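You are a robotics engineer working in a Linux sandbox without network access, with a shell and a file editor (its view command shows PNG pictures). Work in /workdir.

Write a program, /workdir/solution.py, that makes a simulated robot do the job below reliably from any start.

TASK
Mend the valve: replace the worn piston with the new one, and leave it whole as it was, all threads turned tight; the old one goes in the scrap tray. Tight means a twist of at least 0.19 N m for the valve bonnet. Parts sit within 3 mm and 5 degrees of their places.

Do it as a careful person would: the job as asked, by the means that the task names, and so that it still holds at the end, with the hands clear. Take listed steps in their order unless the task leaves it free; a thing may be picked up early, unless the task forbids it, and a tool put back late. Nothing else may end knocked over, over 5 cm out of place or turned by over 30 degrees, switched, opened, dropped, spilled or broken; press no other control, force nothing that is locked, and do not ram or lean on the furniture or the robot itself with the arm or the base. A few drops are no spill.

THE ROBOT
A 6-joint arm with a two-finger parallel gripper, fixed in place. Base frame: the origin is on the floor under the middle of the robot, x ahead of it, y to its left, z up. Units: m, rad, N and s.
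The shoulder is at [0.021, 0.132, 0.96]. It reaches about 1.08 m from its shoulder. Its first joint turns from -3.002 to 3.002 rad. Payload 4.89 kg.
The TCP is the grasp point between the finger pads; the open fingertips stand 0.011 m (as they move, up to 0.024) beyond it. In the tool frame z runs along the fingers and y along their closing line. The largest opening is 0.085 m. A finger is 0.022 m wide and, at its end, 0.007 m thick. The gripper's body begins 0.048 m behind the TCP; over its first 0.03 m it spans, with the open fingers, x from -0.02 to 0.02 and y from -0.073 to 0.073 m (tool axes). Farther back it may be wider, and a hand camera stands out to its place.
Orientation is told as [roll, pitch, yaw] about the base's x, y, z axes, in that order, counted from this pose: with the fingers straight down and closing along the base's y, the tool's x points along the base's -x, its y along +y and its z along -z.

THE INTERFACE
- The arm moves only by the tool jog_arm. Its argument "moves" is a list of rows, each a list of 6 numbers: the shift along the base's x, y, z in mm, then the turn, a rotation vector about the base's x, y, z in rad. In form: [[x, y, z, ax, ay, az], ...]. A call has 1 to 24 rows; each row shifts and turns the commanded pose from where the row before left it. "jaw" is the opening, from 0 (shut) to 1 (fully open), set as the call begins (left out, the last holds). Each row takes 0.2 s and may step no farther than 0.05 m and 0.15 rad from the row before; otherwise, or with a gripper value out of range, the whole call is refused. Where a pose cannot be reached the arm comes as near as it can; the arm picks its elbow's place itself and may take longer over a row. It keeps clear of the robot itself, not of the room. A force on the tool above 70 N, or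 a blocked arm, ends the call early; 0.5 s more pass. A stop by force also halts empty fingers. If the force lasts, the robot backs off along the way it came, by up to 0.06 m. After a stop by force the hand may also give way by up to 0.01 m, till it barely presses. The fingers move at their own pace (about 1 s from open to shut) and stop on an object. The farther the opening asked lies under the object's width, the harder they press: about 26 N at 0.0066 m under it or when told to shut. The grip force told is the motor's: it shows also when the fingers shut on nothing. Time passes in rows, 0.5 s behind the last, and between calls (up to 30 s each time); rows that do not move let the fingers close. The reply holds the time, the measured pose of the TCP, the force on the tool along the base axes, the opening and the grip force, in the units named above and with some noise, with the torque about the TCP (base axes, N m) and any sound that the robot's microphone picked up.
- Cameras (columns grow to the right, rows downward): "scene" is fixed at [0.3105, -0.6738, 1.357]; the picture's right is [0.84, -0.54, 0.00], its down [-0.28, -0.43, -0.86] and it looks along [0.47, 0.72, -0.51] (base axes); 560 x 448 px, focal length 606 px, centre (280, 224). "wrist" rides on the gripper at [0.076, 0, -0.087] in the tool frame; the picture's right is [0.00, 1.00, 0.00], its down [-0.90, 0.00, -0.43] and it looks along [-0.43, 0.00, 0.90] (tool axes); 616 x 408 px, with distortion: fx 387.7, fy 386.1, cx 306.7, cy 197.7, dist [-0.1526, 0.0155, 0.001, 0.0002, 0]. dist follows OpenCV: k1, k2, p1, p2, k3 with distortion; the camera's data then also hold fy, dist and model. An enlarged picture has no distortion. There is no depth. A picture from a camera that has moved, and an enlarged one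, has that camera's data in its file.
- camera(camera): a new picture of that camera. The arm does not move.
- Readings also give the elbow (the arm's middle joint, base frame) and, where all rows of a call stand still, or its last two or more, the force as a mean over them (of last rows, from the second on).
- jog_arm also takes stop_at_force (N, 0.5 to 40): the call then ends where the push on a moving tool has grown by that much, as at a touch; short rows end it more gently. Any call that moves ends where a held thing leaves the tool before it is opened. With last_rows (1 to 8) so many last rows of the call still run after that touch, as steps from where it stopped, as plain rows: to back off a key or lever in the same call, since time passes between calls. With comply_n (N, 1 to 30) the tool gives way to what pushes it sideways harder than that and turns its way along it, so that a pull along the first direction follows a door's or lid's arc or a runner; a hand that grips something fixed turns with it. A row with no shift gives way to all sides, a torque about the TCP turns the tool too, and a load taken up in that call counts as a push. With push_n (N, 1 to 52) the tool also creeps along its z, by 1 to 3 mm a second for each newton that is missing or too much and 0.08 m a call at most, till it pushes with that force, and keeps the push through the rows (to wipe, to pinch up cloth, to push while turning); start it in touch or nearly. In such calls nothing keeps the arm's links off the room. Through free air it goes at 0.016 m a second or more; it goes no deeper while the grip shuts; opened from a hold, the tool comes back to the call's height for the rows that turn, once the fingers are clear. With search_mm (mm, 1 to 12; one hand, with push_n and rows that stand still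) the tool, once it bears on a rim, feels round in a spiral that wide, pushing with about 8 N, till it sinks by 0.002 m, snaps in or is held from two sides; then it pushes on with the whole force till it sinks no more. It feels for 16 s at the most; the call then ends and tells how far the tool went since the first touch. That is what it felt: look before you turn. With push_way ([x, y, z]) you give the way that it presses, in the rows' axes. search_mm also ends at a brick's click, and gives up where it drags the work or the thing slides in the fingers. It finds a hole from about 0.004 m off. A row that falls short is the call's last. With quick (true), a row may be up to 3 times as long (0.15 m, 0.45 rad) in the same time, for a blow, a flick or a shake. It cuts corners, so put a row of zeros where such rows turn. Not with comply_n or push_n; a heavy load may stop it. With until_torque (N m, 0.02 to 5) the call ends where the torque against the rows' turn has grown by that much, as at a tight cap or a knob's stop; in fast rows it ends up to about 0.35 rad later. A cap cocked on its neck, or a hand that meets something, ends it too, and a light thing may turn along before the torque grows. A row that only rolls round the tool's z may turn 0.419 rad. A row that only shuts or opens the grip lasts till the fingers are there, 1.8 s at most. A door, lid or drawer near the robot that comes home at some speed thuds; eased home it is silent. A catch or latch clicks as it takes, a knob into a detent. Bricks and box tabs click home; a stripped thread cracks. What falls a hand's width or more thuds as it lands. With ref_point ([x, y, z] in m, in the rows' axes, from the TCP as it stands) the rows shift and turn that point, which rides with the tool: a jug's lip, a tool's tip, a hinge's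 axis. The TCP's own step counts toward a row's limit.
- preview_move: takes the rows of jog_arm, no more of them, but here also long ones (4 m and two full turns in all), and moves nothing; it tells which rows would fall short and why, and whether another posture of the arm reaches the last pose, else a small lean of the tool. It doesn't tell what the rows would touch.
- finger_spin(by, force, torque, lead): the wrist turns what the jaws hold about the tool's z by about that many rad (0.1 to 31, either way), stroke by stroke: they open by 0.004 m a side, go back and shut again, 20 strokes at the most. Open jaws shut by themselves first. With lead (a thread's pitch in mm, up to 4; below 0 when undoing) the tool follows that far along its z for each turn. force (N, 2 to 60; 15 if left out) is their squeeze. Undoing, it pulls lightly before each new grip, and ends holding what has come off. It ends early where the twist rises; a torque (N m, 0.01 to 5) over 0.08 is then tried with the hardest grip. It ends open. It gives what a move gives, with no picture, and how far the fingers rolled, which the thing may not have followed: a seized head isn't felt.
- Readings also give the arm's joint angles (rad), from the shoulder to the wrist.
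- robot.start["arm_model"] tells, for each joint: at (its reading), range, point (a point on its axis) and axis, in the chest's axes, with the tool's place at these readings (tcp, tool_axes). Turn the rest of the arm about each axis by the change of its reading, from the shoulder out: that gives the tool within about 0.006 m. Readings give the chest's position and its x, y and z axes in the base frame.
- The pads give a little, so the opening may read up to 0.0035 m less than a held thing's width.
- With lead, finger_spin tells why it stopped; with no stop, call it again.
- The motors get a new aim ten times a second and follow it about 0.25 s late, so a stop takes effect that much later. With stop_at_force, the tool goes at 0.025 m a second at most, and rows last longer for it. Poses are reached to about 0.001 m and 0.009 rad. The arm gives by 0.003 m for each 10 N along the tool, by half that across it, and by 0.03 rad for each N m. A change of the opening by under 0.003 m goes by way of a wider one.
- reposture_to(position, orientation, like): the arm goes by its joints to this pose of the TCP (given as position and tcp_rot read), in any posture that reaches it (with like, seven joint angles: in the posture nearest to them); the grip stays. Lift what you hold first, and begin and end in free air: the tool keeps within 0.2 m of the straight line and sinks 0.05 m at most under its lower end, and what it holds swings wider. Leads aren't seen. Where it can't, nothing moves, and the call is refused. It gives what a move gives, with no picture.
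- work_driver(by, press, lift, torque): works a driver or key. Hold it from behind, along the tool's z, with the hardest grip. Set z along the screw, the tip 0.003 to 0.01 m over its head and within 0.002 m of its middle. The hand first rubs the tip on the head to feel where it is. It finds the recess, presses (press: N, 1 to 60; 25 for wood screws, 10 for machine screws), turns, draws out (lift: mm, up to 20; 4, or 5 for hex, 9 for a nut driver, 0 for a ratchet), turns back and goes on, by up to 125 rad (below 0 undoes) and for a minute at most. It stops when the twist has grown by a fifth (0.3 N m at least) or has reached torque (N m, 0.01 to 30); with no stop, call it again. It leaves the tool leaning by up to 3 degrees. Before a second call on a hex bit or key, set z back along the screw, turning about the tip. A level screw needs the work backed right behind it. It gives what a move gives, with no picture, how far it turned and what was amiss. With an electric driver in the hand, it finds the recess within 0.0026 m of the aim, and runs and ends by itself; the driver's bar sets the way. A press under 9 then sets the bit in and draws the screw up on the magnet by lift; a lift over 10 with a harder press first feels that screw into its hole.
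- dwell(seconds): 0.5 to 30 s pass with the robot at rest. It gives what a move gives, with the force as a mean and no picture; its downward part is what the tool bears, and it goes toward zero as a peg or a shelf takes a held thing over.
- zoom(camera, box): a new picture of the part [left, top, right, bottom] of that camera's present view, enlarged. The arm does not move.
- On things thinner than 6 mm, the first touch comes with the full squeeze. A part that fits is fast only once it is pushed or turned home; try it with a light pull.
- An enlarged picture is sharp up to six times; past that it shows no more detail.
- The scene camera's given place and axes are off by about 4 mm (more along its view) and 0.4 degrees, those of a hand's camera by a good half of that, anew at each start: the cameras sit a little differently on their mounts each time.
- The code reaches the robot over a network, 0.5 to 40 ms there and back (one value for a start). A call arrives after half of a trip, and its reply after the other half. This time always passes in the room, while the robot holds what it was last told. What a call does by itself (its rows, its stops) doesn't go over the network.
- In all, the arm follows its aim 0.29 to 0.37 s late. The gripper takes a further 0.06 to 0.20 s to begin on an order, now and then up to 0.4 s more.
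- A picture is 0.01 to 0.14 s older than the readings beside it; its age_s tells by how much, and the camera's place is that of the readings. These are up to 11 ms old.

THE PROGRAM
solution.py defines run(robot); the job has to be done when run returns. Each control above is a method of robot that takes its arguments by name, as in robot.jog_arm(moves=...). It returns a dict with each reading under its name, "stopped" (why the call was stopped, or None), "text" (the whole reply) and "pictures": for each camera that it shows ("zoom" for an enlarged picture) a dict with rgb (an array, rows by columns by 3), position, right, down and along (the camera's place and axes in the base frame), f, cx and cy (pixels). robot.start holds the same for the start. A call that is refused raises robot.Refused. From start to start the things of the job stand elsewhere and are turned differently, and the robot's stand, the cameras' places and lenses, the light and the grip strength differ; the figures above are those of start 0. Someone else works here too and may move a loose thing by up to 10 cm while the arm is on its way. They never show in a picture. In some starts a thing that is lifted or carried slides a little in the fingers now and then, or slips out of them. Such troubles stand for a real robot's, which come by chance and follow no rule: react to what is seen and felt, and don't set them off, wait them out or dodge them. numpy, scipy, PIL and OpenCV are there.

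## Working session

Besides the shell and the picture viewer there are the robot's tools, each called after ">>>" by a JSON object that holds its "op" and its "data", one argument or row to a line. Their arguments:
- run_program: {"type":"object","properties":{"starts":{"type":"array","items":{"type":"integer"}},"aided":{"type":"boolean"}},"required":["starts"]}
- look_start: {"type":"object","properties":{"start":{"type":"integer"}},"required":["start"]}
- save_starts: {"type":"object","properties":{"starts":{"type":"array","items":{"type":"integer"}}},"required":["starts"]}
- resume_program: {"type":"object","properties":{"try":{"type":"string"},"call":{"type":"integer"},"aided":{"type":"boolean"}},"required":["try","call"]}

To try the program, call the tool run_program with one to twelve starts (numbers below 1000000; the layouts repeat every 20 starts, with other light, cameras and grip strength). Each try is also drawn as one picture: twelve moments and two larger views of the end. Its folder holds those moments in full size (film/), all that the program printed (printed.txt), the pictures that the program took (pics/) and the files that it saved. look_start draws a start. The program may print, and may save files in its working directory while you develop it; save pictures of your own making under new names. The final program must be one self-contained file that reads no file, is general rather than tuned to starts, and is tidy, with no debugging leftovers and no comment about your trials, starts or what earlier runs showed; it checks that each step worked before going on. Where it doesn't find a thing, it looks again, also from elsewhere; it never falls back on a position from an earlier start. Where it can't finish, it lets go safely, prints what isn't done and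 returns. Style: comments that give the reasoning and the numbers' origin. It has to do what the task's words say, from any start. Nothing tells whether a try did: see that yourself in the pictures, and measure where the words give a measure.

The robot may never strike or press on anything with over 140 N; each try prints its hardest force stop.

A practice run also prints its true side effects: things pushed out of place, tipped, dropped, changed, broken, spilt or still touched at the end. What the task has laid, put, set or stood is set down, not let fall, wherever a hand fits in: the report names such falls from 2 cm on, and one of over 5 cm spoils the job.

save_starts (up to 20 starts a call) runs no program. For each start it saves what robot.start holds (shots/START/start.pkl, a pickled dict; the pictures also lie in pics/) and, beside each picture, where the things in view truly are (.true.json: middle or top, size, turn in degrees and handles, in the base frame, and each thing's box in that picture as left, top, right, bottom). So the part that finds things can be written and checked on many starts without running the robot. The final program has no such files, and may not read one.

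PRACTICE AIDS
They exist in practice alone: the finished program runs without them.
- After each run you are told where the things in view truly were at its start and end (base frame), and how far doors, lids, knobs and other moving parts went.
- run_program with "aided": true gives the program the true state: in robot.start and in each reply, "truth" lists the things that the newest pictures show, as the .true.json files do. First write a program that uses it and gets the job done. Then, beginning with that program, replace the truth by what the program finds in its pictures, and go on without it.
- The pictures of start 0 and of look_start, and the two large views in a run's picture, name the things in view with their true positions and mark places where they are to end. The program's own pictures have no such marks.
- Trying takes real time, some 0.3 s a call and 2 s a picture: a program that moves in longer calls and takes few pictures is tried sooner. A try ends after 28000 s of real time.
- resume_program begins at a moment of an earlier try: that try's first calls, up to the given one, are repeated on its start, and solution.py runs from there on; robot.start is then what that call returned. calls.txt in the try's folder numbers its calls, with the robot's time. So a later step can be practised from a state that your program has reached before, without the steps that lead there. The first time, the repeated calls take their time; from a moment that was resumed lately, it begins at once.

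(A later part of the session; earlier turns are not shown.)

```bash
        Each is the pose to grip in, and the pitch to turn the hand to so that the part stands.
        """
        heights = self.bench.heights(spread=1, without=part)
        level, width = part.band
        points = np.vstack([self.bulk(width), self.bulk(width + ROOM)])
        heading = math.atan2(place.axis[1], place.axis[0])
        grips = []
        for yaw in (heading + np.arange(12) * math.pi / 6 + math.pi) % (2 * math.pi) - math.pi:
            axis = Rotation.from_rotvec(-yaw * UP).apply(place.axis)
            if abs(axis[1]) > 0.15 or abs(yaw) > YAW_LIMIT:
                continue            # the closing line has to be square to the part's axis
            lean = math.atan2(axis[0], axis[2])
            lean -= 2 * math.pi * (lean > 2.6)      # upside down, either way round will do
            for pitch, shift in itertools.product(np.radians(np.arange(-40, 41, 10)),
                                                  (0, 0.004, -0.004)):
                # At a pitch of -40 degrees the camera comes near the table, at 62 the wrist.
                end = np.clip(pitch - lean, math.radians(-40), math.radians(62))
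                point = place.centre + (level + shift - part.height / 2) * place.axis
                turn = Rotation.from_euler("xyz", [0, pitch, yaw])
                pose = np.r_[point + turn.apply(UP) * (fingertip(width) - 0.007), 0, pitch, yaw]
                load = turn.inv().apply(part_points(part, place) - pose[:3])
                ending = Rotation.from_rotvec([0, end, 0])
                spare = ending.apply(load)[:, 2].min() - ending.apply(points)[:, 2].min()
                blocked = max(floor_at(heights, pose, points) + 0.001 - pose[2], spare + 0.001, 0)
                left = abs(lean + end - pitch)
                cost = 200 * blocked + left + 0.1 * abs(pitch) + 0.02 * abs(yaw) + 10 * abs(shift)
                grips.append((cost, pose, end))
        return [(pose, end) for _, pose, end in sorted(grips, key=lambda grip: grip[0])]

    def stand_up(self, part, place):
        """Turns a fallen part toward upright by up to 100 degrees and sets it down."""
        print(f"standing the {part.name} up")
        self.doubtful.add(part)
        grip = next((grip for grip in self.lying_grips(part, place)[:30]
                     if self.arm.reaches(grip[0])), None)
        if grip is None:
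            raise Trouble(f"the {part.name} lies out of reach")
        if self.pinch(part, place, grip[0], part.band[1]):
            # The wrist leans sideways and away from the valve: no link then nears the table.
            angles = (0, grip[1], self.free_side() * math.pi / 2)
            wish = self.bench.valve[:2] + [-0.13, 0.25 * self.free_side()]
            self.carry(self.free_spot(wish, angles, self.bulk(part.band[1] + ROOM), part.radius))
            self.set_down()

    def free_side(self):
        """The side of the valve, as the sign of y, that the tray is not on."""
        return 1 if self.bench.tray[1] < self.bench.valve[1] else -1

    def lay_out(self):
        """Sets the held part down in a row in front of the valve, and sees that it stands."""
        part = self.part
        wish = self.bench.valve[:2] + np.multiply(part.spot, [-1, self.free_side()])
        self.carry(self.free_spot(wish, (0, 0, 0), self.bulk(part.width + ROOM), part.radius))
        self.set_down()
        self.find(part, self.bench.places[part].centre)

    def scrap(self):
        """Sets the worn piston down in the tray; True if it is then seen there."""
        bench = self.bench
        for _ in range(3):
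            # The place in the tray that is nearest to the robot, as the tray may be hard to reach.
            inside = GRID[bench.in_tray(GRID, WORN.radius + 0.024)]
            self.carry(np.r_[inside[np.argmin(np.linalg.norm(inside, axis=1))], 0, 0, 0, 0])
            break
        self.set_down()
        return self.is_scrapped()

    def is_scrapped(self):
        self.find_tray()
        place = self.find(WORN, self.bench.places[WORN].centre)
        return self.bench.in_tray(place.centre, 0.015) and place.centre[2] < self.bench.table + 0.045

    # ---- work on the valve

    def seat_pose(self, part, yaw=0.0):
        return np.r_[self.bench.valve[:3] + (part.seat + part.grip) * UP, 0, 0, yaw]

    def regrip_bonnet(self, yaw):
        self.arm.jaws(BONNET.width + 0.012)
        self.arm.spin(yaw - self.arm.aim[5])
        if not self.arm.shut_on(BONNET.width):
            raise Slipped

    def unscrew(self):
        """Turns the gripped bonnet till a light pull lifts it off."""
        arm = self.arm
        turns = THREAD_LENGTH / THREAD_PITCH
        for strokes in (math.ceil(turns * math.pi / YAW_LIMIT), 2, 2, 2):
            for _ in range(strokes):
                self.regrip_bonnet(-YAW_LIMIT)
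                arm.spin(2 * YAW_LIMIT, on_thread=True)
            z = arm.aim[2]
            if not arm.feel(z + 0.008, 8):
                arm.spin(-arm.aim[5])
                return
            arm.move(at_height(arm.aim, min(z, self.seat_pose(BONNET)[2] + THREAD_LENGTH)))
        raise Trouble("the bonnet does not come undone")

    def screw_tight(self):
        """Screws the gripped bonnet down; True once it resists with the wanted twist."""
        arm = self.arm
        rest = arm.twist()
        arm.jog([[0, 0, -1, 0, 0, 0]])      # about 3 N, so that the thread takes
        for _ in range(10):
            if arm.aim[5] < -YAW_LIMIT + 0.5:
                self.regrip_bonnet(YAW_LIMIT)
            if not arm.spin(-YAW_LIMIT - arm.aim[5], on_thread=True, until_torque=0.15):
                continue
            twist = 0.0
            for _ in range(8):
                if arm.aim[5] < -YAW_LIMIT + 0.1:
                    self.regrip_bonnet(0.0)
                arm.spin(-0.08)
                twist = max(twist, arm.twist() - rest)
                if twist > TIGHT:
                    return True
            if twist > 0.25:        # the fingers slide at about this twist when the grip is weak
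                return True
        return False

    def lift_off(self, part):
        """Takes the part off the valve; False if the fingers do not find it there."""
        arm = self.arm
        if not self.pinch(part, self.bench.home(part), self.seat_pose(part), part.width):
            return False
        if part is BONNET:
            self.unscrew()
        # The knob's catch lets go at about 8 N; the other parts only rest on their seats.
        clear = floor_at(self.bench.heights(spread=2), arm.aim, self.load)
        if arm.feel(clear + 0.002, 25):
            raise Trouble(f"the {part.name} is stuck")
        return True

    def take_off(self, part):
        """Gets the part off the valve, onto the table or, if it is the worn one, into the tray."""
        for _ in range(TRIES):
            try:
                if not self.lift_off(part):
                    self.fetch(part)
                if part is not WORN:
                    return self.lay_out()
                if self.scrap():
                    return
            except Slipped:
                self.after_slip()
        raise Trouble(f"the {part.name} could not be taken off")

    def insert(self):
        """Lowers the held part onto its seat; False if it stays caught on top."""
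        arm, part = self.arm, self.part
        seat = self.seat_pose(part)
        depth = seat[2] + (THREAD_LENGTH if part is BONNET else 0)
        self.carry(seat)
        arm.settle(at_height(seat, arm.aim[2])[:3])
        arm.feel(depth - 0.005, 8 if part is KNOB else 5)
        if arm.pose[2] > depth + 0.0015:
            arm.search(12 if part is KNOB else 8)
        # A part that has slid in the fingers is home while the hand is still some mm too high.
        return arm.pose[2] < depth + 0.008

    def is_seated(self, part):
        """Presses on the part's top with the fingertips, and checks the height of the touch."""
        arm = self.arm
        touch = at_height(self.seat_pose(part), self.bench.table + part.seat + part.height
                          + fingertip(part.feeler))
        self.travel(touch, part.feeler)
        arm.jaws(part.feeler)
        arm.settle(at_height(touch, arm.aim[2])[:3])
        arm.feel(touch[2] - 0.006, 12 if part is KNOB else 5)
        error = arm.pose[2] - touch[2]
        arm.move(at_height(arm.aim, arm.aim[2] + 0.03))
        return abs(error) < 0.002

    def put_on(self, part):
        for _ in range(TRIES):
            try:
                self.fetch(part)
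                if not self.insert():
                    self.doubtful.add(part)
                    self.lay_out()
                    continue
                tight = part is not BONNET or self.screw_tight()
                self.let_go()
                if self.is_seated(part) and tight:
                    self.bench.places[part] = self.bench.home(part)
                    return
            except Slipped:
                self.after_slip()
            self.take_off(part)
        raise Trouble(f"the {part.name} does not go home")

    def withdraw(self):
        """Sets down whatever is still held, and takes the hand well clear."""
        arm = self.arm
        if self.part is not None:
            try:
                self.set_down()
            except Slipped:
                self.after_slip()
        arm.move(at_height(arm.aim, max(arm.aim[2], NOMINAL_TABLE + 0.2)))
        arm.jaws(OPEN)


def run(robot):
    mechanic = Mechanic(robot)
    steps = [("find the valve", mechanic.find_valve), ("survey the table", mechanic.survey)]
    steps += [(f"take off the {part.name}", functools.partial(mechanic.take_off, part))
              for part in (KNOB, ROSE, BONNET, SPRING, WORN)]
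    steps += [(f"fit the {part.name}", functools.partial(mechanic.put_on, part))
              for part in (NEW, SPRING, BONNET, ROSE, KNOB)]
    try:
        while steps:
            steps[0][1]()
            steps.pop(0)
        print("The valve is mended.")
    except (Trouble, robot.Refused) as trouble:
        print(f"Stopped: {trouble}.  Not done: {', '.join(name for name, _ in steps)}.")
    mechanic.withdraw()
E
cat > build.sh <<'E'
#!/bin/bash
# build.sh [harness...]  -> sol.py (clean) and solution.py (clean + harness files)
cd /workdir; cat src/a_head.py src/b_geom.py src/c_pic.py src/d_fit.py src/e_bench.py src/f_arm.py src/g_job.py > sol.py
cat sol.py "$@" > solution.py; python -m py_compile solution.py && wc -l sol.py
E
chmod +x build.sh; ./build.sh
cat > t1.py <<'E'
from sol import *
from data import *
import time,json
np.set_printoptions(precision=2,suppress=True,linewidth=200)
for k in range(20):
    s=pickle.load(open(f'shots/{k}/start.pkl','rb')); tr=json.load(open(f'shots/{k}/pics/000_scene.true.json'))['things']
    V=[t for t in tr if t['name']=='push knob'][0]['centre']
    t=time.time(); p=Picture(s['pictures']['scene']); v=spot_plate(p); print(k,p.tint,None if v is None else ((v[:2]-V[:2])*1000,v[3]),round(time.time()-t,2))
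E
python t1.py
```

```text
1249 sol.py
0 [ 0.08 -0.22] (array([ 5., 15.]), np.float64(0.0)) 0.7
1 [ 0.09 -0.24] (array([ 10., -10.]), np.float64(0.0)) 0.66
2 [ 0.06 -0.22] (array([ 5., 10.]), np.float64(0.0)) 0.63
3 [ 0.04 -0.23] (array([5., 5.]), np.float64(0.0)) 0.69
4 [-0.01 -0.19] (array([-5., -0.]), np.float64(0.0)) 0.73
5 [ 0.06 -0.22] (array([10., 20.]), np.float64(0.0)) 0.8
6 [ 0.07 -0.21] (array([15., 15.]), np.float64(0.0)) 0.67
7 [ 0.11 -0.26] (array([10., -5.]), np.float64(0.0)) 0.81
8 [ 0.06 -0.23] (array([10.,  0.]), np.float64(0.0)) 0.7
9 [ 0.09 -0.27] (array([ 0., -5.]), np.float64(0.0)) 0.77
10 [ 0.03 -0.24] (array([10., 15.]), np.float64(0.0)) 0.62
11 [-0.02 -0.12] (array([  5., -10.]), np.float64(0.0)) 0.64
12 [ 0.06 -0.26] (array([ 5., -5.]), np.float64(0.0)) 0.66
13 [ 0.03 -0.18] (array([10., -0.]), np.float64(0.0)) 0.6
14 [ 0.06 -0.17] (array([ 5., -0.]), np.float64(0.0)) 0.65
15 [ 0.13 -0.28] (array([ 5., -0.]), np.float64(0.0)) 0.64
16 [ 0.07 -0.22] (array([10., 15.]), np.float64(0.0)) 0.66
17 [ 0.06 -0.23] (array([5., 5.]), np.float64(0.0)) 0.68
18 [ 0.02 -0.15] (array([15.,  0.]), np.float64(0.0)) 0.67
19 [ 0.08 -0.22] (array([ 5., -5.]), np.float64(0.0)) 0.65
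```

```bash
cd /workdir; ls; wc -l src/*.py; cat build.sh; cat src/a_head.py src/b_geom.py
```

```text
__pycache__
aided.py
build.sh
data.py
dev.py
exp.py
g1.py
last.sh
mont.py
pics
runs
shots
showlog.py
sol.py
solution.py
src
start0
t1.py
v
vis.py
   30 src/a_head.py
  143 src/b_geom.py
  200 src/c_pic.py
  151 src/d_fit.py
  116 src/e_bench.py
  119 src/f_arm.py
  490 src/g_job.py
 1249 total
#!/bin/bash
# build.sh [harness...]  -> sol.py (clean) and solution.py (clean + harness files)
cd /workdir; cat src/a_head.py src/b_geom.py src/c_pic.py src/d_fit.py src/e_bench.py src/f_arm.py src/g_job.py > sol.py
cat sol.py "$@" > solution.py; python -m py_compile solution.py && wc -l sol.py
"""Mend the flush valve: take it apart, swap the worn piston for the new one, rebuild it.

The order is the one on the leaflet beside the valve: piston, spring, bonnet, rose, knob, and the
reverse for taking apart.  The wrist camera is first calibrated on the valve's base plate.  Every
loose part is looked at before it is gripped, and every fitted part is felt for its height.

Units are m, rad, N and s, in the base frame, unless a name or comment says mm.  A hand pose is
(x, y, z, roll, pitch, yaw), as the robot reports it.
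"""
import functools
import itertools
import math
from dataclasses import dataclass

import cv2
import numpy as np
from scipy import ndimage, optimize, sparse
from scipy.sparse import csgraph
from scipy.spatial import KDTree
from scipy.spatial.transform import Rotation

UP = np.array([0.0, 0.0, 1.0])


class Trouble(Exception):
    """The job cannot go on; the text says why."""


class Slipped(Exception):
    """The part that the fingers held is gone."""


# --------------------------------------------------------------------------------------- shapes

NOMINAL_TABLE = 0.74                            # first guess; the plate fit measures the height
PLATE = np.array([0.1103, 0.2205, 0.0064])      # the valve's base plate, across and along the pipe
PIPE = np.array([0.04, 0.2, 0.055])             # box round the pipe, its nuts and its brackets
BODY = ((0, 0), (30, 0), (30, 60), (26, 60), (26, 71), (0, 71))     # valve body, as Part.profile
TRAY = np.array([0.15, 0.11, 0.035])
TRAY_FLOOR = 0.004


@dataclass(frozen=True, eq=False)
class Part:
    """A round part of the valve.  The sizes are measured on the parts themselves."""

    name: str
    material: str
    profile: tuple          # (radius, height) in mm, from the foot outward, up, and inward
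    seat: float             # height of its foot over the table when it is home
    grip: float             # TCP over the foot: the pads then clear the next wider step
    width: float            # diameter between the pads
    band: tuple             # (height, diameter) of the widest band, for gripping it lying down
    feeler: float = 0.0     # opening at which the fingertips land on its top
    spot: tuple = (0.13, 0.1)   # where to lay it out: this far in front of and beside the valve
    mirror: bool = False    # polished: it shows the table wherever it reflects downward
    socket: float = 0.0     # radius of the dark hole in its foot

    @property
    def height(self):
        return max(z for _, z in self.profile) / 1000

    @property
    def radius(self):
        return max(r for r, _ in self.profile) / 1000


PISTON = ((0, 0), (21, 0), (21, 34), (8, 34), (8, 62), (0, 62))
WORN = Part("worn piston", "brown", PISTON, 0.026, 0.071, 0.016, (0.021, 0.042))
NEW = Part("new piston", "blue", PISTON, 0.026, 0.071, 0.016, (0.021, 0.042))
SPRING = Part("spring", "steel", ((10, 0), (13, 0), (13, 26), (10, 26), (10, 0)),
              0.060, 0.037, 0.026, (0.014, 0.026), feeler=0.021, spot=(0.125, 0.07))
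BONNET = Part("bonnet", "brass",
              ((0, 0), (29.5, 0), (29.5, 16), (19, 16), (19, 34), (6, 34), (6, 50), (0, 50)),
              0.060, 0.040, 0.038, (0.013, 0.059), spot=(0.135, 0.16))
ROSE = Part("rose", "steel",
            ((20, 12), (50, 0), (52, 0), (52, 4), (44, 11), (25, 15), (25, 29), (20, 29), (20, 12)),
            0.066, 0.040, 0.050, (0.022, 0.050), feeler=0.040, spot=(0.135, 0.28), mirror=True)
KNOB = Part("knob", "steel", ((0, 0), (23, 0), (23, 20), (22, 22.7), (19.5, 24), (0, 24)),
            0.096, 0.0255, 0.046, (0.012, 0.046), spot=(0.02, 0.22), mirror=True, socket=0.006)

THREAD_PITCH = 0.002
THREAD_LENGTH = 0.006       # the bonnet takes three turns from first touch to its seat
LENS = np.array([-0.076, 0.0, 0.087])       # wrist camera from the TCP, with the fingers down


@dataclass
class Place:
    """Where a part is: the middle of its bounding cylinder, and the way from foot to top."""

    centre: np.ndarray
    axis: np.ndarray

    @property
    def upright(self):
        return self.axis[2] > math.cos(0.3)


def standing(part, foot):
    return Place(np.asarray(foot) + part.height / 2 * UP, UP)


def axis_from(tilt, heading):
    return Rotation.from_euler("yz", [tilt, heading]).apply(UP)


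def turn_to(axis):
    """A rotation matrix that takes the vertical to `axis`."""
    tilt, heading = math.acos(np.clip(axis[2], -1, 1)), math.atan2(axis[1], axis[0])
    return Rotation.from_euler("zyz", [-heading, tilt, heading]).as_matrix()


def attitude(pose):
    return Rotation.from_euler("xyz", pose[3:])


@functools.cache
def surface(profile, step):
    """Points about `step` apart on a turned profile, with their normals and areas."""
    points, normals, areas = [], [], []
    for start, end in itertools.pairwise(np.array(profile) / 1000):
        length = np.linalg.norm(end - start)
        run, rise = (end - start) / length
        rings = math.ceil(length / step)
        for ring in range(rings):
            r, z = start + (end - start) * (ring + 0.5) / rings
            count = max(6, math.ceil(2 * math.pi * r / step))
            angles = (np.arange(count) + ring / 2) * 2 * math.pi / count
            outward = np.c_[np.cos(angles), np.sin(angles), np.zeros(count)]
            points.append(r * outward + z * UP)
            normals.append(rise * outward - run * UP)
            areas.append(np.full(count, 2 * math.pi * r * length / rings / count))
    return np.vstack(points), np.vstack(normals), np.concatenate(areas)


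def part_points(part, place, step=0.003):
    points = surface(part.profile, step)[0] - part.height / 2 * UP
    return place.centre + points @ turn_to(place.axis).T


def box_points(size, foot, yaw=0.0, step=0.004):
    """Points on the faces of a box that stands on `foot`."""
    spans = [np.linspace(-0.5, 0.5, math.ceil(side / step) + 1) for side in size]
    points = np.stack(np.meshgrid(*spans), axis=-1).reshape(-1, 3)
    points = (points[np.abs(points).max(axis=1) == 0.5] + UP / 2) * size
    return foot + Rotation.from_rotvec(yaw * UP).apply(points)


def fingertip(opening):
    """How far the fingertips stand beyond the TCP: they swing on links 57 mm long."""
    return math.sqrt(0.0571 ** 2 - (opening / 2 - 0.005) ** 2) - 0.033


@functools.cache
def hand_points(opening):
    """Points on fingers, linkage, camera and wrist, from the TCP with the fingers down."""
    half, tip = opening / 2, -fingertip(opening)
    # Cuts through one side of the gripper: height, inner face, outer face, half width.
    cuts = np.array([
        (tip, half, half + 0.007, 0.011), (tip + 0.013, half, half + 0.008, 0.011),
        (tip + 0.025, half, half + 0.015, 0.011), (tip + 0.038, half, half + 0.016, 0.013),
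        (tip + 0.046, half, half + 0.031, 0.02), (0.048, 0, half / 3 + 0.058, 0.02),
        (0.078, 0, 0.073, 0.02)])
    points = []
    for z in np.arange(tip, 0.078, 0.004):
        inner, outer, wide = (np.interp(z, cuts[:, 0], cuts[:, k]) for k in (1, 2, 3))
        for side in (1, -1):
            points.append(box_points(np.array([2 * wide, outer - inner, 0.0]),
                                     [0, side * (inner + outer) / 2, z], step=0.006))
    wrist = ((0, 70), (42, 70), (42, 190), (60, 190), (60, 300), (0, 300))
    points.append(surface(wrist, 0.008)[0])
    points.append(box_points(np.array([0.05, 0.044, 0.04]), LENS + [-0.003, 0, -0.01], step=0.007))
    return np.vstack(points)
```

```bash
cd /workdir; cat src/c_pic.py src/d_fit.py
```

```text
# ------------------------------------------------------------------------------------- pictures

# Tints as (log R/G, log B/G) minus those of the table top, read off the materials.  Taking the
# table's own tint away removes the colour cast of light and camera; the ratios remove shadows.
TINTS = {
    "table": (0.0, 0.0), "steel": (-0.05, 0.14), "plate": (-0.12, 0.22), "brass": (0.16, -0.55),
    "brown": (0.125, -0.245), "copper": (0.47, -0.37), "red": (0.95, 0.0), "blue": (-0.62, 0.58),
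}
DARK = 0.25     # below this share of the table's brightness the tint is mostly grain


class Picture:
    """A camera picture that knows its geometry and the material seen at each pixel."""

    def __init__(self, raw, mount=np.zeros(6), tint=None, hand=None):
        """`mount` corrects the camera's place; `hand` holds points of the hand that hide things."""
        self.raw, self.mount = raw, mount
        self.told_origin = np.asarray(raw["position"], float)
        self.told_axes = np.array([raw["right"], raw["down"], raw["along"]], float)
        rgb = np.asarray(raw["rgb"], np.float32)
        self.grey = rgb.mean(axis=2)
        self.seen = np.ones(self.grey.shape, np.float32)
        if hand is not None:
            self.seen -= self.cover(hand, 0.004)

        smooth = cv2.GaussianBlur(rgb, (0, 0), 1.0) + 4.0      # the 4 keeps black finite
        tints = np.log(smooth[..., [0, 2]] / smooth[..., [1]])
        if tint is None:
            # Most of what lies at table height within easy reach is the bare table top.
            x, y = np.mgrid[0.6:0.9:0.005, -0.3:0.3:0.005]
            patch = np.dstack([x, y, np.full_like(x, NOMINAL_TABLE)])
            found = self.sample(tints, patch)[self.sample(self.seen, patch) > 0.99]
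            tint = found[np.argmax(KDTree(found).query_ball_point(found, 0.02, return_length=True))]
        # The tint drifts by a few hundredths over the room, so it is taken anew in each picture.
        table = (np.linalg.norm(tints - tint, axis=2) < 0.05) & (self.seen > 0)
        if table.sum() < 500:
            table = self.seen > 0
        else:
            tint = np.median(tints[table], axis=0)
        self.tint = tint
        self.brightness = smooth.max(axis=2) / np.median(smooth.max(axis=2)[table])
        away = (tints - tint)[:, :, None, :] - np.array(list(TINTS.values()), np.float32)
        self.labels = np.argmin((away ** 2).sum(axis=3), axis=2)
        self.labels[(self.brightness < DARK) | (self.seen == 0)] = -1

    def frame(self, mount=None):
        """The camera's true origin and its axes (as rows)."""
        mount = self.mount if mount is None else mount
        axes = Rotation.from_rotvec(mount[3:]).as_matrix() @ self.told_axes
        return self.told_origin + mount[:3] @ self.told_axes, axes

    def project(self, points, mount=None):
        """Pixel positions of points, with OpenCV's model of the lens."""
        origin, axes = self.frame(mount)
        local = (points - origin) @ axes.T
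        depth = np.maximum(local[..., 2], 1e-3)
        x, y = local[..., 0] / depth, local[..., 1] / depth
        if self.raw.get("dist") is not None:
            k1, k2, p1, p2, k3 = self.raw["dist"]
            r2 = x * x + y * y
            gain = 1 + r2 * (k1 + r2 * (k2 + r2 * k3))
            x, y = (x * gain + 2 * p1 * x * y + p2 * (r2 + 2 * x * x),
                    y * gain + 2 * p2 * x * y + p1 * (r2 + 2 * y * y))
        focal = [self.raw["f"], self.raw.get("fy", self.raw["f"])]
        pixels = np.stack([x, y], axis=-1) * focal + [self.raw["cx"], self.raw["cy"]]
        return np.clip(pixels, -5000, 5000).astype(np.float64)

    def sample(self, image, points, outside=0.0):
        """Values of a per-pixel image at a 2-D array of points."""
        return read(image, self.project(points), outside)

    def cover(self, points, radius):
        """The pixels covered by balls of that radius round the points."""
        origin, axes = self.frame()
        depth = (points - origin) @ axes[2]
        points, depth = points[depth > 0.02], depth[depth > 0.02]
        mask = np.zeros(self.grey.shape, np.uint8)
        for (u, v), size in zip(self.project(points), self.raw["f"] * radius / depth):
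            cv2.circle(mask, (round(u), round(v)), math.ceil(size), 1, -1)
        return mask

    def shows(self, *materials):
        """1 where the pixel shows one of these materials, else 0."""
        return np.isin(self.labels, [list(TINTS).index(m) for m in materials]).astype(np.float32)


def read(image, pixels, outside=0.0):
    """Interpolates an image at a 2-D array of pixel positions."""
    return cv2.remap(image, pixels.astype(np.float32), None, cv2.INTER_LINEAR,
                     borderMode=cv2.BORDER_CONSTANT, borderValue=outside)


# ------------------------------------------------------------------------------ finding the valve

CELL = 0.005
GRID = np.moveaxis(np.mgrid[0.3:1.3:CELL, -0.8:0.8:CELL], 0, -1)    # all that the arm can reach


def plan(height):
    """The map's cells as points at that height."""
    return np.dstack([GRID, np.full(GRID.shape[:2], height)])


def cells(points):
    """Index of the map's cell under each point."""
    index = np.rint((np.asarray(points)[..., :2] - GRID[0, 0]) / CELL).astype(int)
    return tuple(np.moveaxis(np.clip(index, 0, np.array(GRID.shape[:2]) - 1), -1, 0))


def spot_plate(picture):
    """The valve's rough (x, y, table height, yaw), or None.

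    It is a plate-sized patch of the plate's grey with bare table round it; the drawings on the
    leaflet are smaller and lie on white.
    """
    plate = picture.sample(picture.shows("plate"), plan(NOMINAL_TABLE))
    table = picture.sample(picture.shows("table"), plan(NOMINAL_TABLE))
    offsets = np.moveaxis(np.mgrid[-30:31, -30:31], 0, -1) * CELL
    best, valve = 0.25, None        # the valve hides up to half of each of the two
    for yaw in np.radians(np.arange(-90, 90, 5)):
        turn = Rotation.from_rotvec(yaw * UP).as_matrix()[:2, :2]
        beyond = (np.abs(offsets @ turn) - PLATE[:2] / 2).max(axis=2)
        inside, outside = (beyond < 0) & (beyond > -0.025), (beyond > 0) & (beyond < 0.025)
        score = (cv2.filter2D(plate, -1, inside / inside.sum())
                 * cv2.filter2D(table, -1, outside / outside.sum()))
        if score.max() > best:
            best = score.max()
            valve = np.r_[GRID.reshape(-1, 2)[score.argmax()], NOMINAL_TABLE, yaw]
    return valve


def plate_outline(valve, eye):
    """Points on the plate's outline as seen from `eye`, and the outward direction at each.

    `valve` is (x, y, table height, yaw).  A side that faces the eye shows its lower edge.
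    """
    turn = Rotation.from_rotvec(valve[3] * UP).as_matrix()
    points, outward = [], []
    for axis, sign in itertools.product((0, 1), (1, -1)):
        normal, along = sign * turn[:, axis], turn[:, 1 - axis]
        middle = valve[:3] + normal * PLATE[axis] / 2
        if (eye - middle) @ normal < 0:
            middle = middle + PLATE[2] * UP
        count = round(PLATE[1 - axis] / 0.004)
        offsets = np.linspace(-0.47, 0.47, count) * PLATE[1 - axis]
        points.append(middle + np.outer(offsets, along))
        outward.append(np.tile(normal, (count, 1)))
    return np.vstack(points), np.vstack(outward)


def plate_edges(picture, valve, mount, reach):
    """Looks for the step from dark plate to bare table within `reach` pixels of the outline.

    Returns which outline points have one, the step's pixel, and the direction across it.
    """
    points, outward = plate_outline(valve, picture.told_origin)
    start = picture.project(points, mount)
    along = picture.project(points + 0.001 * np.cross(UP, outward), mount) - start
    across = along[:, ::-1] * [1, -1] / np.maximum(np.linalg.norm(along, axis=1), 1e-9)[:, None]
    across *= np.sign(((picture.project(points + 0.001 * outward, mount) - start) * across)
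                      .sum(axis=1, keepdims=True))
    steps = np.arange(-reach, reach + 0.1, 0.25)

    def profile(image, shift):
        return read(image, start[:, None] + (steps + shift)[:, None] * across[:, None])

    rise = profile(picture.grey, 0.75) - profile(picture.grey, -0.75)
    fits = profile(picture.shows("plate"), -4) * profile(picture.shows("table"), 3) > 0.5
    peak = np.argmax(rise * fits, axis=1)[:, None]
    height = np.take_along_axis(rise * fits, peak, axis=1)
    weight = np.maximum(rise - height / 2, 0) * (np.abs(steps - steps[peak]) <= 2)
    offset = (weight * steps).sum(axis=1) / np.maximum(weight.sum(axis=1), 1e-9)
    good = height[:, 0] > 3         # grey levels; the grain is about 1
    return good, (start + offset[:, None] * across)[good], across[good]


def calibrate(pictures, valve, mount):
    """Fits the valve's place and the camera's mount so that the plate's edges match in all views.

    Returns both, and how many edge points lie within a pixel of the fit.
    """
    # The mount is known to about 3 mm and 0.3 degrees; the valve's place is left almost free.
    spread = np.array([0.1, 0.1, 0.02, 1.0] + [0.003] * 3 + [0.005] * 3)
    prior = np.r_[valve, np.zeros(6)]
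    state = np.r_[valve, mount]
    for reach in (20, 8, 4, 3):
        edges = [plate_edges(picture, state[:4], state[4:], reach) for picture in pictures]

        def misses(trial):
            rows = []
            for picture, (good, pixels, across) in zip(pictures, edges):
                points = plate_outline(trial[:4], picture.told_origin)[0][good]
                rows.append(((picture.project(points, trial[4:]) - pixels) * across).sum(axis=1))
            return np.concatenate(rows + [(trial - prior) / spread])

        fit = optimize.least_squares(misses, state, x_scale=spread, loss="soft_l1", f_scale=0.5)
        state = fit.x
    return state[:4], state[4:], int((np.abs(fit.fun[:-10]) < 1).sum())


# ---------------------------------------------------------------------------- finding the parts

class Sighting:
    """What one picture tells about one part."""

    def __init__(self, part, picture, others):
        """`others` lists (points, materials) of known things; their pixels tell nothing."""
        self.part, self.picture = part, picture
        self.eye = picture.frame()[0]
        telling = (picture.labels >= 0).astype(np.float32)
        for points, materials in others:
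            telling *= 1 - picture.cover(points, 0.004) * picture.shows(*materials)
        self.hit = cv2.GaussianBlur(picture.shows(part.material) * telling, (0, 0), 1.5)
        self.miss = cv2.GaussianBlur(telling, (0, 0), 1.5) - self.hit
        self.shade = (picture.brightness < 0.45) * picture.seen

    def weigh(self, centres, axis, step):
        """For the part at each of these centres: the area (m^2) that looks right, the area that
        looks wrong, and the whole area that should show its material."""
        part, turn = self.part, turn_to(axis)
        points, normals, areas = surface(part.profile, step)
        offsets = (points - part.height / 2 * UP) @ turn.T
        rays = self.eye - centres.mean(axis=0) - offsets
        rays /= np.linalg.norm(rays, axis=1, keepdims=True)
        facing = ((rays @ turn) * normals).sum(axis=1)
        front = facing > 0
        points, normals, offsets, rays, facing = (
            values[front] for values in (points, normals, offsets, rays, facing))
        weights = areas[front] * facing * ~hidden(part, points + 0.0015 * normals, rays @ turn)

        in_socket = (np.hypot(points[:, 0], points[:, 1]) < part.socket) & (normals[:, 2] < -0.9)
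        # The socket is small, but it alone tells the knob's foot from its top: it counts threefold.
        socket_weights = 3 * weights * in_socket
        weights = weights * ~in_socket
        if part.mirror:
            reflected = 2 * facing * (normals @ turn[2]) - rays[:, 2]
            weights = weights * np.clip(0.5 + 2 * reflected, 0, 1)

        pixels = self.picture.project(centres[:, None] + offsets)
        right, wrong = read(self.hit, pixels) @ weights, read(self.miss, pixels) @ weights
        if part.socket:
            shade = read(self.shade, pixels[:, in_socket]) if in_socket.any() else pixels[:, :0, 0]
            right = right + shade @ socket_weights[in_socket]
            wrong = wrong + (1 - shade) @ socket_weights[in_socket]
        return right, wrong, weights.sum() + socket_weights.sum()

    def around(self, centre):
        """The area (m^2) that shows the part's material in and closely round the part."""
        radius = 1.35 * math.hypot(self.part.radius, self.part.height / 2)
        disc = surface(((0, 0), (1000 * radius, 0)), 0.002)
        ray = (self.eye - centre) / np.linalg.norm(self.eye - centre)
        points = centre + disc[0] @ turn_to(ray).T
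        return self.picture.sample(self.hit, points[None])[0] @ disc[2]

    def blobs(self, height, allowed):
        """Middles of part-sized patches of the part's material, the clearest first."""
        image = self.picture.sample(self.hit, plan(height))
        size = self.part.radius / CELL
        response = (cv2.GaussianBlur(image, (0, 0), 0.6 * size)
                    - cv2.GaussianBlur(image, (0, 0), 1.4 * size))
        # A whole part answers with about 0.5, a knob on its side with 0.25.
        peaks = (response == ndimage.maximum_filter(response, 9)) & (response > 0.12) & allowed
        return GRID[peaks][np.argsort(-response[peaks])]


@functools.cache
def section(profile):
    """The part's cut, by radius and height in mm."""
    image = np.zeros((100, 100), np.uint8)
    return cv2.fillPoly(image, [np.rint(profile).astype(np.int32)], 1).T.astype(bool)


def hidden(part, points, rays):
    """Whether the part itself lies between these points and the eye (in the part's own axes)."""
    probes = 1000 * (points[:, None] + np.arange(0.003, 0.045, 0.004)[:, None] * rays[:, None])
    radius = np.clip(np.rint(np.hypot(probes[..., 0], probes[..., 1])), 0, 99).astype(int)
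    height = np.clip(np.rint(probes[..., 2]), -1, 99).astype(int)
    return section(part.profile)[radius, height].any(axis=1)


def rest_height(part, axis):
    """Height of the part's centre over a level surface that it touches."""
    return -part_points(part, Place(np.zeros(3), axis), 0.002)[:, 2].min()


def fit_part(sightings, near, table, any_way):
    """The place of the part that best explains the sightings, and how well (1 is perfect).

    Unless `any_way`, the part is taken to stand upright on the table.
    """
    part = sightings[0].part

    def score(centres, axis, step):
        # A wrong pixel costs less than a right one earns: one sees through the spring's coils.
        areas = [sighting.weigh(centres, axis, step) for sighting in sightings]
        return sum(right - 0.55 * wrong for right, wrong, _ in areas) * 1e6

    def unpack(values, start):
        if not any_way:
            return Place(start.centre + np.r_[values, 0], UP)
        axis = turn_to(start.axis) @ [30 * values[3], 30 * values[4], 1]
        return Place(start.centre + values[:3], axis / np.linalg.norm(axis))

    def refine(start):
        def cost(values):
            place = unpack(values, start)
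            sunk = max(0.0, table + rest_height(part, place.axis) - place.centre[2] - 0.001)
            return 1e5 * sunk - score(place.centre[None], place.axis, 0.002)[0]

        size = 5 if any_way else 2
        simplex = np.vstack([np.zeros(size), 0.004 * np.eye(size)])
        result = optimize.minimize(cost, simplex[0], method="Nelder-Mead", options={
            "initial_simplex": simplex, "xatol": 2e-4, "fatol": 1.0, "maxfev": 250})
        return result.fun, unpack(result.x, start)

    shifts = np.mgrid[-0.016:0.017:0.004, -0.016:0.017:0.004, 0:0.013 if any_way else 0.001:0.012]
    starts = []
    for tilt in np.radians(np.arange(0, 181 if any_way else 1, 30)):
        trials = []
        for heading in np.radians(np.arange(0, 360 if math.sin(tilt) > 0.1 else 1, 24)):
            axis = axis_from(tilt, heading)
            centres = np.r_[near, table + rest_height(part, axis)] + shifts.reshape(3, -1).T
            scores = score(centres, axis, 0.004)
            trials.append((scores.max(), Place(centres[scores.argmax()], axis)))
        starts += sorted(trials, key=lambda trial: -trial[0])[:2]
    starts.sort(key=lambda trial: -trial[0])
    place = min((refine(start) for _, start in starts[:5]), key=lambda result: result[0])[1]

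    # Intersection over union of where the material should be and where it is.
    both = either = 0.0
    for sighting in sightings:
        right, wrong, whole = sighting.weigh(place.centre[None], place.axis, 0.002)
        both += right[0]
        either += max(right[0] + wrong[0], 0.7 * whole)
        either += max(0.0, sighting.around(place.centre) - right[0])
    return place, both / either


def spot_tray(picture, table):
    """The tray's (x, y, yaw), or None: the red box, measured at half the height of its walls."""
    red = picture.sample(picture.shows("red"), plan(table + TRAY[2] / 2)) > 0.5
    patches, count = ndimage.label(red)
    if count:
        patch = patches == np.argmax(np.bincount(patches[red]))
        middle, sides, angle = cv2.minAreaRect(GRID[patch].astype(np.float32))
        # The rim stands nearer to the camera than that height, so it looks a little large.
        if np.abs(np.sort(sides)[::-1] - TRAY[:2] - 0.008).max() < 0.022:
            return np.r_[middle, math.radians(angle if sides[0] > sides[1] else angle + 90)]
    return None
```

```bash
cd /workdir; cat src/e_bench.py src/f_arm.py
```

```text
# ------------------------------------------------------------------------------ map of the table

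class Bench:
    """What is known of the table and of the things on it."""

    def __init__(self, valve):
        self.valve = valve                              # x, y, table height, yaw
        self.bare = np.zeros(GRID.shape[:2], bool)      # table top seen here at some time
        self.viewed = np.zeros(GRID.shape[:2], bool)
        self.tray = None                                # x, y, yaw
        self.places = {}                                # Part -> Place; a held part has none
        self.top = np.ones(GRID.shape[:2], bool)        # table top that is not under the leaflet
        self.leaflet = np.zeros(GRID.shape[:2])         # its height over the table

    @property
    def table(self):
        return self.valve[2]

    def home(self, part):
        return standing(part, self.valve[:3] + part.seat * UP)

    def note(self, picture):
        """Enters where this picture shows the table top."""
        self.bare |= picture.sample(picture.shows("table"), plan(self.table)) > 0.9
        self.viewed |= picture.sample(picture.seen, plan(self.table)) > 0.9

    def outline_table(self):
        """Works out the table's extent and the leaflet from the pictures noted so far."""
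        patches = ndimage.label(ndimage.binary_opening(self.bare, iterations=2))[0]
        bare = patches == np.argmax(np.bincount(patches[patches > 0]))
        hull = cv2.convexHull(np.argwhere(bare.T).astype(np.int32)[:, ::-1][:, ::-1])
        extent = cv2.fillConvexPoly(np.zeros(bare.shape, np.uint8), hull, 1) > 0
        # What covers the table behind the valve and is none of the known things is the leaflet.
        self.leaflet[:] = 0
        unknown = self.viewed & ~bare & (self.heights(spread=6) <= self.table)
        behind = GRID[..., 0] > self.valve[0] + 0.02
        leaflet = ndimage.binary_opening(unknown & behind, iterations=3)
        depth = np.cumsum(np.maximum.accumulate(leaflet, axis=0), axis=0) * CELL
        self.leaflet = np.minimum(2 * depth, 0.27)      # it leans back by 27 degrees, 0.265 high
        self.top = extent & (depth == 0)

    def body_points(self):
        return np.vstack([box_points(PIPE, self.valve[:3], self.valve[3]),
                          surface(BODY, 0.003)[0] + self.valve[:3]])

    def heights(self, spread, without=None):
        """Height of the highest thing in each cell, widened by `spread` cells."""
        things = [self.body_points(), box_points(PLATE, self.valve[:3], self.valve[3])]
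        things += [part_points(part, place) for part, place in self.places.items()
                   if part is not without]
        if self.tray is not None:
            box = box_points(TRAY, np.r_[self.tray[:2], self.table], self.tray[2])
            things.append(box[~self.in_tray(box, 0.006) | (box[:, 2] <= self.table)])
        points = np.vstack(things)
        heights = self.table + self.leaflet
        np.maximum.at(heights, cells(points), points[:, 2])
        reach = np.hypot(*np.mgrid[-spread:spread + 1, -spread:spread + 1]) <= spread + 0.3
        return cv2.dilate(heights, reach.astype(np.uint8))

    def in_tray(self, points, margin):
        """Whether points lie over the tray, at least `margin` from its outer walls."""
        turn = Rotation.from_rotvec(self.tray[2] * UP).as_matrix()[:2, :2]
        return (np.abs((points[..., :2] - self.tray[:2]) @ turn) < TRAY[:2] / 2 - margin).all(-1)

    def sighting(self, part, picture):
        # Dim brass and the fringes of brass and copper look like the worn piston's brown.
        others = [(self.body_points(), ("brass", "copper", "brown"))]
        for other, place in self.places.items():
            if other is not part:
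                others.append((part_points(other, place, 0.004), (other.material, "brown")))
        return Sighting(part, picture, others)

    def edge_distance(self):
        """How far each cell lies from the table's edges and from the leaflet."""
        return ndimage.distance_transform_edt(self.top) * CELL

    def route(self, start, goal, floor):
        """Points from start to goal that keep a carried part low and well over the table."""
        # Each 2 cm of height count like the way once more; so does each 1 cm near an edge.
        toll = 1 + (floor - floor.min()) / 0.02 + np.maximum(0.07 - self.edge_distance(), 0) / 0.01
        number = np.arange(toll.size).reshape(toll.shape)
        pairs = [(number[1:], number[:-1], 1), (number[:, 1:], number[:, :-1], 1),
                 (number[1:, 1:], number[:-1, :-1], 1.42), (number[1:, :-1], number[:-1, 1:], 1.42)]
        links = [(a.ravel(), b.ravel(), length * (toll.flat[a.ravel()] + toll.flat[b.ravel()]))
                 for a, b, length in pairs]
        first, second, cost = (np.concatenate(column) for column in zip(*links))
        graph = sparse.csr_matrix((cost, (first, second)), shape=(toll.size, toll.size))
        onward = csgraph.dijkstra(graph, directed=False, indices=number[cells(goal)],
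                                  return_predecessors=True)[1]
        points, cell = [start[:2]], onward[number[cells(start)]]
        while cell >= 0:
            points.append(GRID.reshape(-1, 2)[cell])
            cell = onward[cell]
        return np.array(points[:-1] + [goal[:2]] if len(points) > 1 else [start[:2], goal[:2]])


def floor_at(heights, pose, points):
    """The lowest TCP height at which the points that ride with the hand clear everything."""
    points = attitude(pose).apply(points)
    return (heights[cells(points + pose[:3])] - points[:, 2]).max()


def floor_map(heights, pose, points):
    """`floor_at` for each cell, with the hand turned as in `pose`."""
    points = attitude(pose).apply(points)
    index = np.rint(points[:, :2] / CELL).astype(int)
    pad = np.abs(index).max()
    underside = np.full((2 * pad + 1, 2 * pad + 1), np.inf)
    np.minimum.at(underside, tuple((index + pad).T), points[:, 2])
    padded, floor = np.pad(heights, pad, mode="edge"), np.full(heights.shape, -np.inf)
    for i, j in np.argwhere(np.isfinite(underside)):
        window = padded[i:i + heights.shape[0], j:j + heights.shape[1]]
        np.maximum(floor, window - underside[i, j], out=floor)
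    return floor


# -------------------------------------------------------------------------------------- the arm

OPEN = 0.085
YAW_LIMIT = 2.6     # the last joint turns 3.05 rad each way, and the first uses up to 0.4 of that
STILL = [0.0] * 6


def rows_between(start, goal, pace):
    """Rows for jog_arm from pose to pose.  Going by the angles keeps the wrist inside its range."""
    count = max(math.ceil(np.linalg.norm((goal - start)[:3]) / pace - 1e-6),
                math.ceil(np.abs((goal - start)[3:]).sum() / 0.145 - 1e-3), 0)
    return [[*1000 * (b - a)[:3], *(attitude(b) * attitude(a).inv()).as_rotvec()]
            for a, b in itertools.pairwise(np.linspace(start, goal, count + 1))]


def at_height(pose, z):
    return np.r_[pose[:2], z, pose[3:]]


class Arm:
    """Absolute moves on top of jog_arm's relative ones, and a watch on what the fingers hold."""

    def __init__(self, robot):
        self.robot, self.reading = robot, robot.start
        self.aim = self.pose        # the commanded pose, which the rows count from
        self.hold = None            # the opening while a part is held

    @property
    def pose(self):
        return np.r_[self.reading["position"], self.reading["tcp_rot"]]

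    @property
    def opening(self):
        return self.reading["opening"]

    def jog(self, rows, **options):
        """Runs up to 24 rows and tells whether something ended them early."""
        rows = np.array(rows, float)
        self.reading = self.robot.jog_arm(moves=rows.tolist(), **options)
        stopped = self.reading["stopped"] or ""
        start, turn = self.aim, attitude(self.aim)
        for row in rows:
            turn = Rotation.from_rotvec(row[3:]) * turn
        self.aim = np.r_[start[:3] + rows[:, :3].sum(axis=0) / 1000, turn.as_euler("xyz")]
        if "row's line" in stopped:
            line = (self.aim - start)[:3] / np.linalg.norm((self.aim - start)[:3])
            self.aim[:3] = start[:3] + line * (line @ (self.pose - start)[:3])
        elif stopped or "push_n" in options or not self.is_at(self.aim, 0.008):
            self.aim = self.pose    # after a stop, or out of reach, the robot counts from here
        if self.hold is not None and (self.opening < self.hold - 0.004 or "left the" in stopped):
            self.hold = None
            raise Slipped
        return bool(stopped)

    def is_at(self, pose, within):
        error = np.abs(self.pose - pose)
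        return error[:3].max() < within and error[3:].max() < 8 * within

    def move(self, *poses, pace=0.045, opening=None):
        """Goes through the poses in free air, `pace` per row, and lets the arm come to rest."""
        rows = []
        for start, goal in itertools.pairwise([self.aim, *poses]):
            rows += rows_between(start, goal, pace)
        rows += [STILL] * 2
        options = {} if opening is None else {"jaw": min(opening / OPEN, 1.0)}
        for first in range(0, len(rows), 24):
            if self.jog(rows[first:first + 24], **options):
                raise Trouble("the arm met something on its way")

    def reaches(self, pose):
        poses = np.linspace(self.aim, pose, 13)
        rows = [[*1000 * (b - a)[:3], *(attitude(b) * attitude(a).inv()).as_rotvec()]
                for a, b in itertools.pairwise(poses)]
        return "would fall short" not in self.robot.preview_move(moves=np.array(rows).tolist())

    def settle(self, point):
        """Friction in the joints leaves up to 1.5 mm; asking for the rest again removes it."""
        for _ in range(3):
            error = point - self.pose[:3]
            if np.abs(error[:2]).max() < 0.0005 and abs(error[2]) < 0.001:
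                break
            self.jog([[*800 * np.clip(error, -0.005, 0.005), 0, 0, 0]])

    def feel(self, z, force):
        """Goes straight up or down to that height, gently; True if that force ended it first."""
        way = z - self.aim[2]
        count = int(np.clip(abs(way) / 0.003, 1, 24))
        return self.jog([[0, 0, 1000 * way / count, 0, 0, 0]] * count, stop_at_force=force)

    def search(self, force):
        """Feels round for the hole under the held part and pushes it in."""
        self.jog([STILL] * 2, push_n=force, search_mm=5)

    def spin(self, angle, on_thread=False, **options):
        """Turns about the vertical, counter-clockwise from above, following the thread if asked."""
        count = max(1, math.ceil(abs(angle) / 0.4))
        rise = 1000 * THREAD_PITCH * angle / (2 * math.pi) if on_thread else 0.0
        return self.jog([[0, 0, rise / count, 0, 0, angle / count]] * count, **options)

    def jaws(self, opening):
        self.hold = None
        self.jog([STILL], jaw=min(opening / OPEN, 1.0))

    def shut_on(self, width):
        """Shuts the fingers; True if they now hold something of that width."""
        self.jaws(0.0)
        if -0.0045 < self.opening - width < 0.003:      # the pads give by up to 3.5 mm
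            self.hold = self.opening
        return self.hold is not None

    def twist(self):
        """Torque on the hand about the vertical: a mean, as single readings scatter by 0.03."""
        readings = []
        for _ in range(3):
            self.jog([STILL])
            readings.append(self.reading["wrist_torque"][2])
        return np.mean(readings)
```

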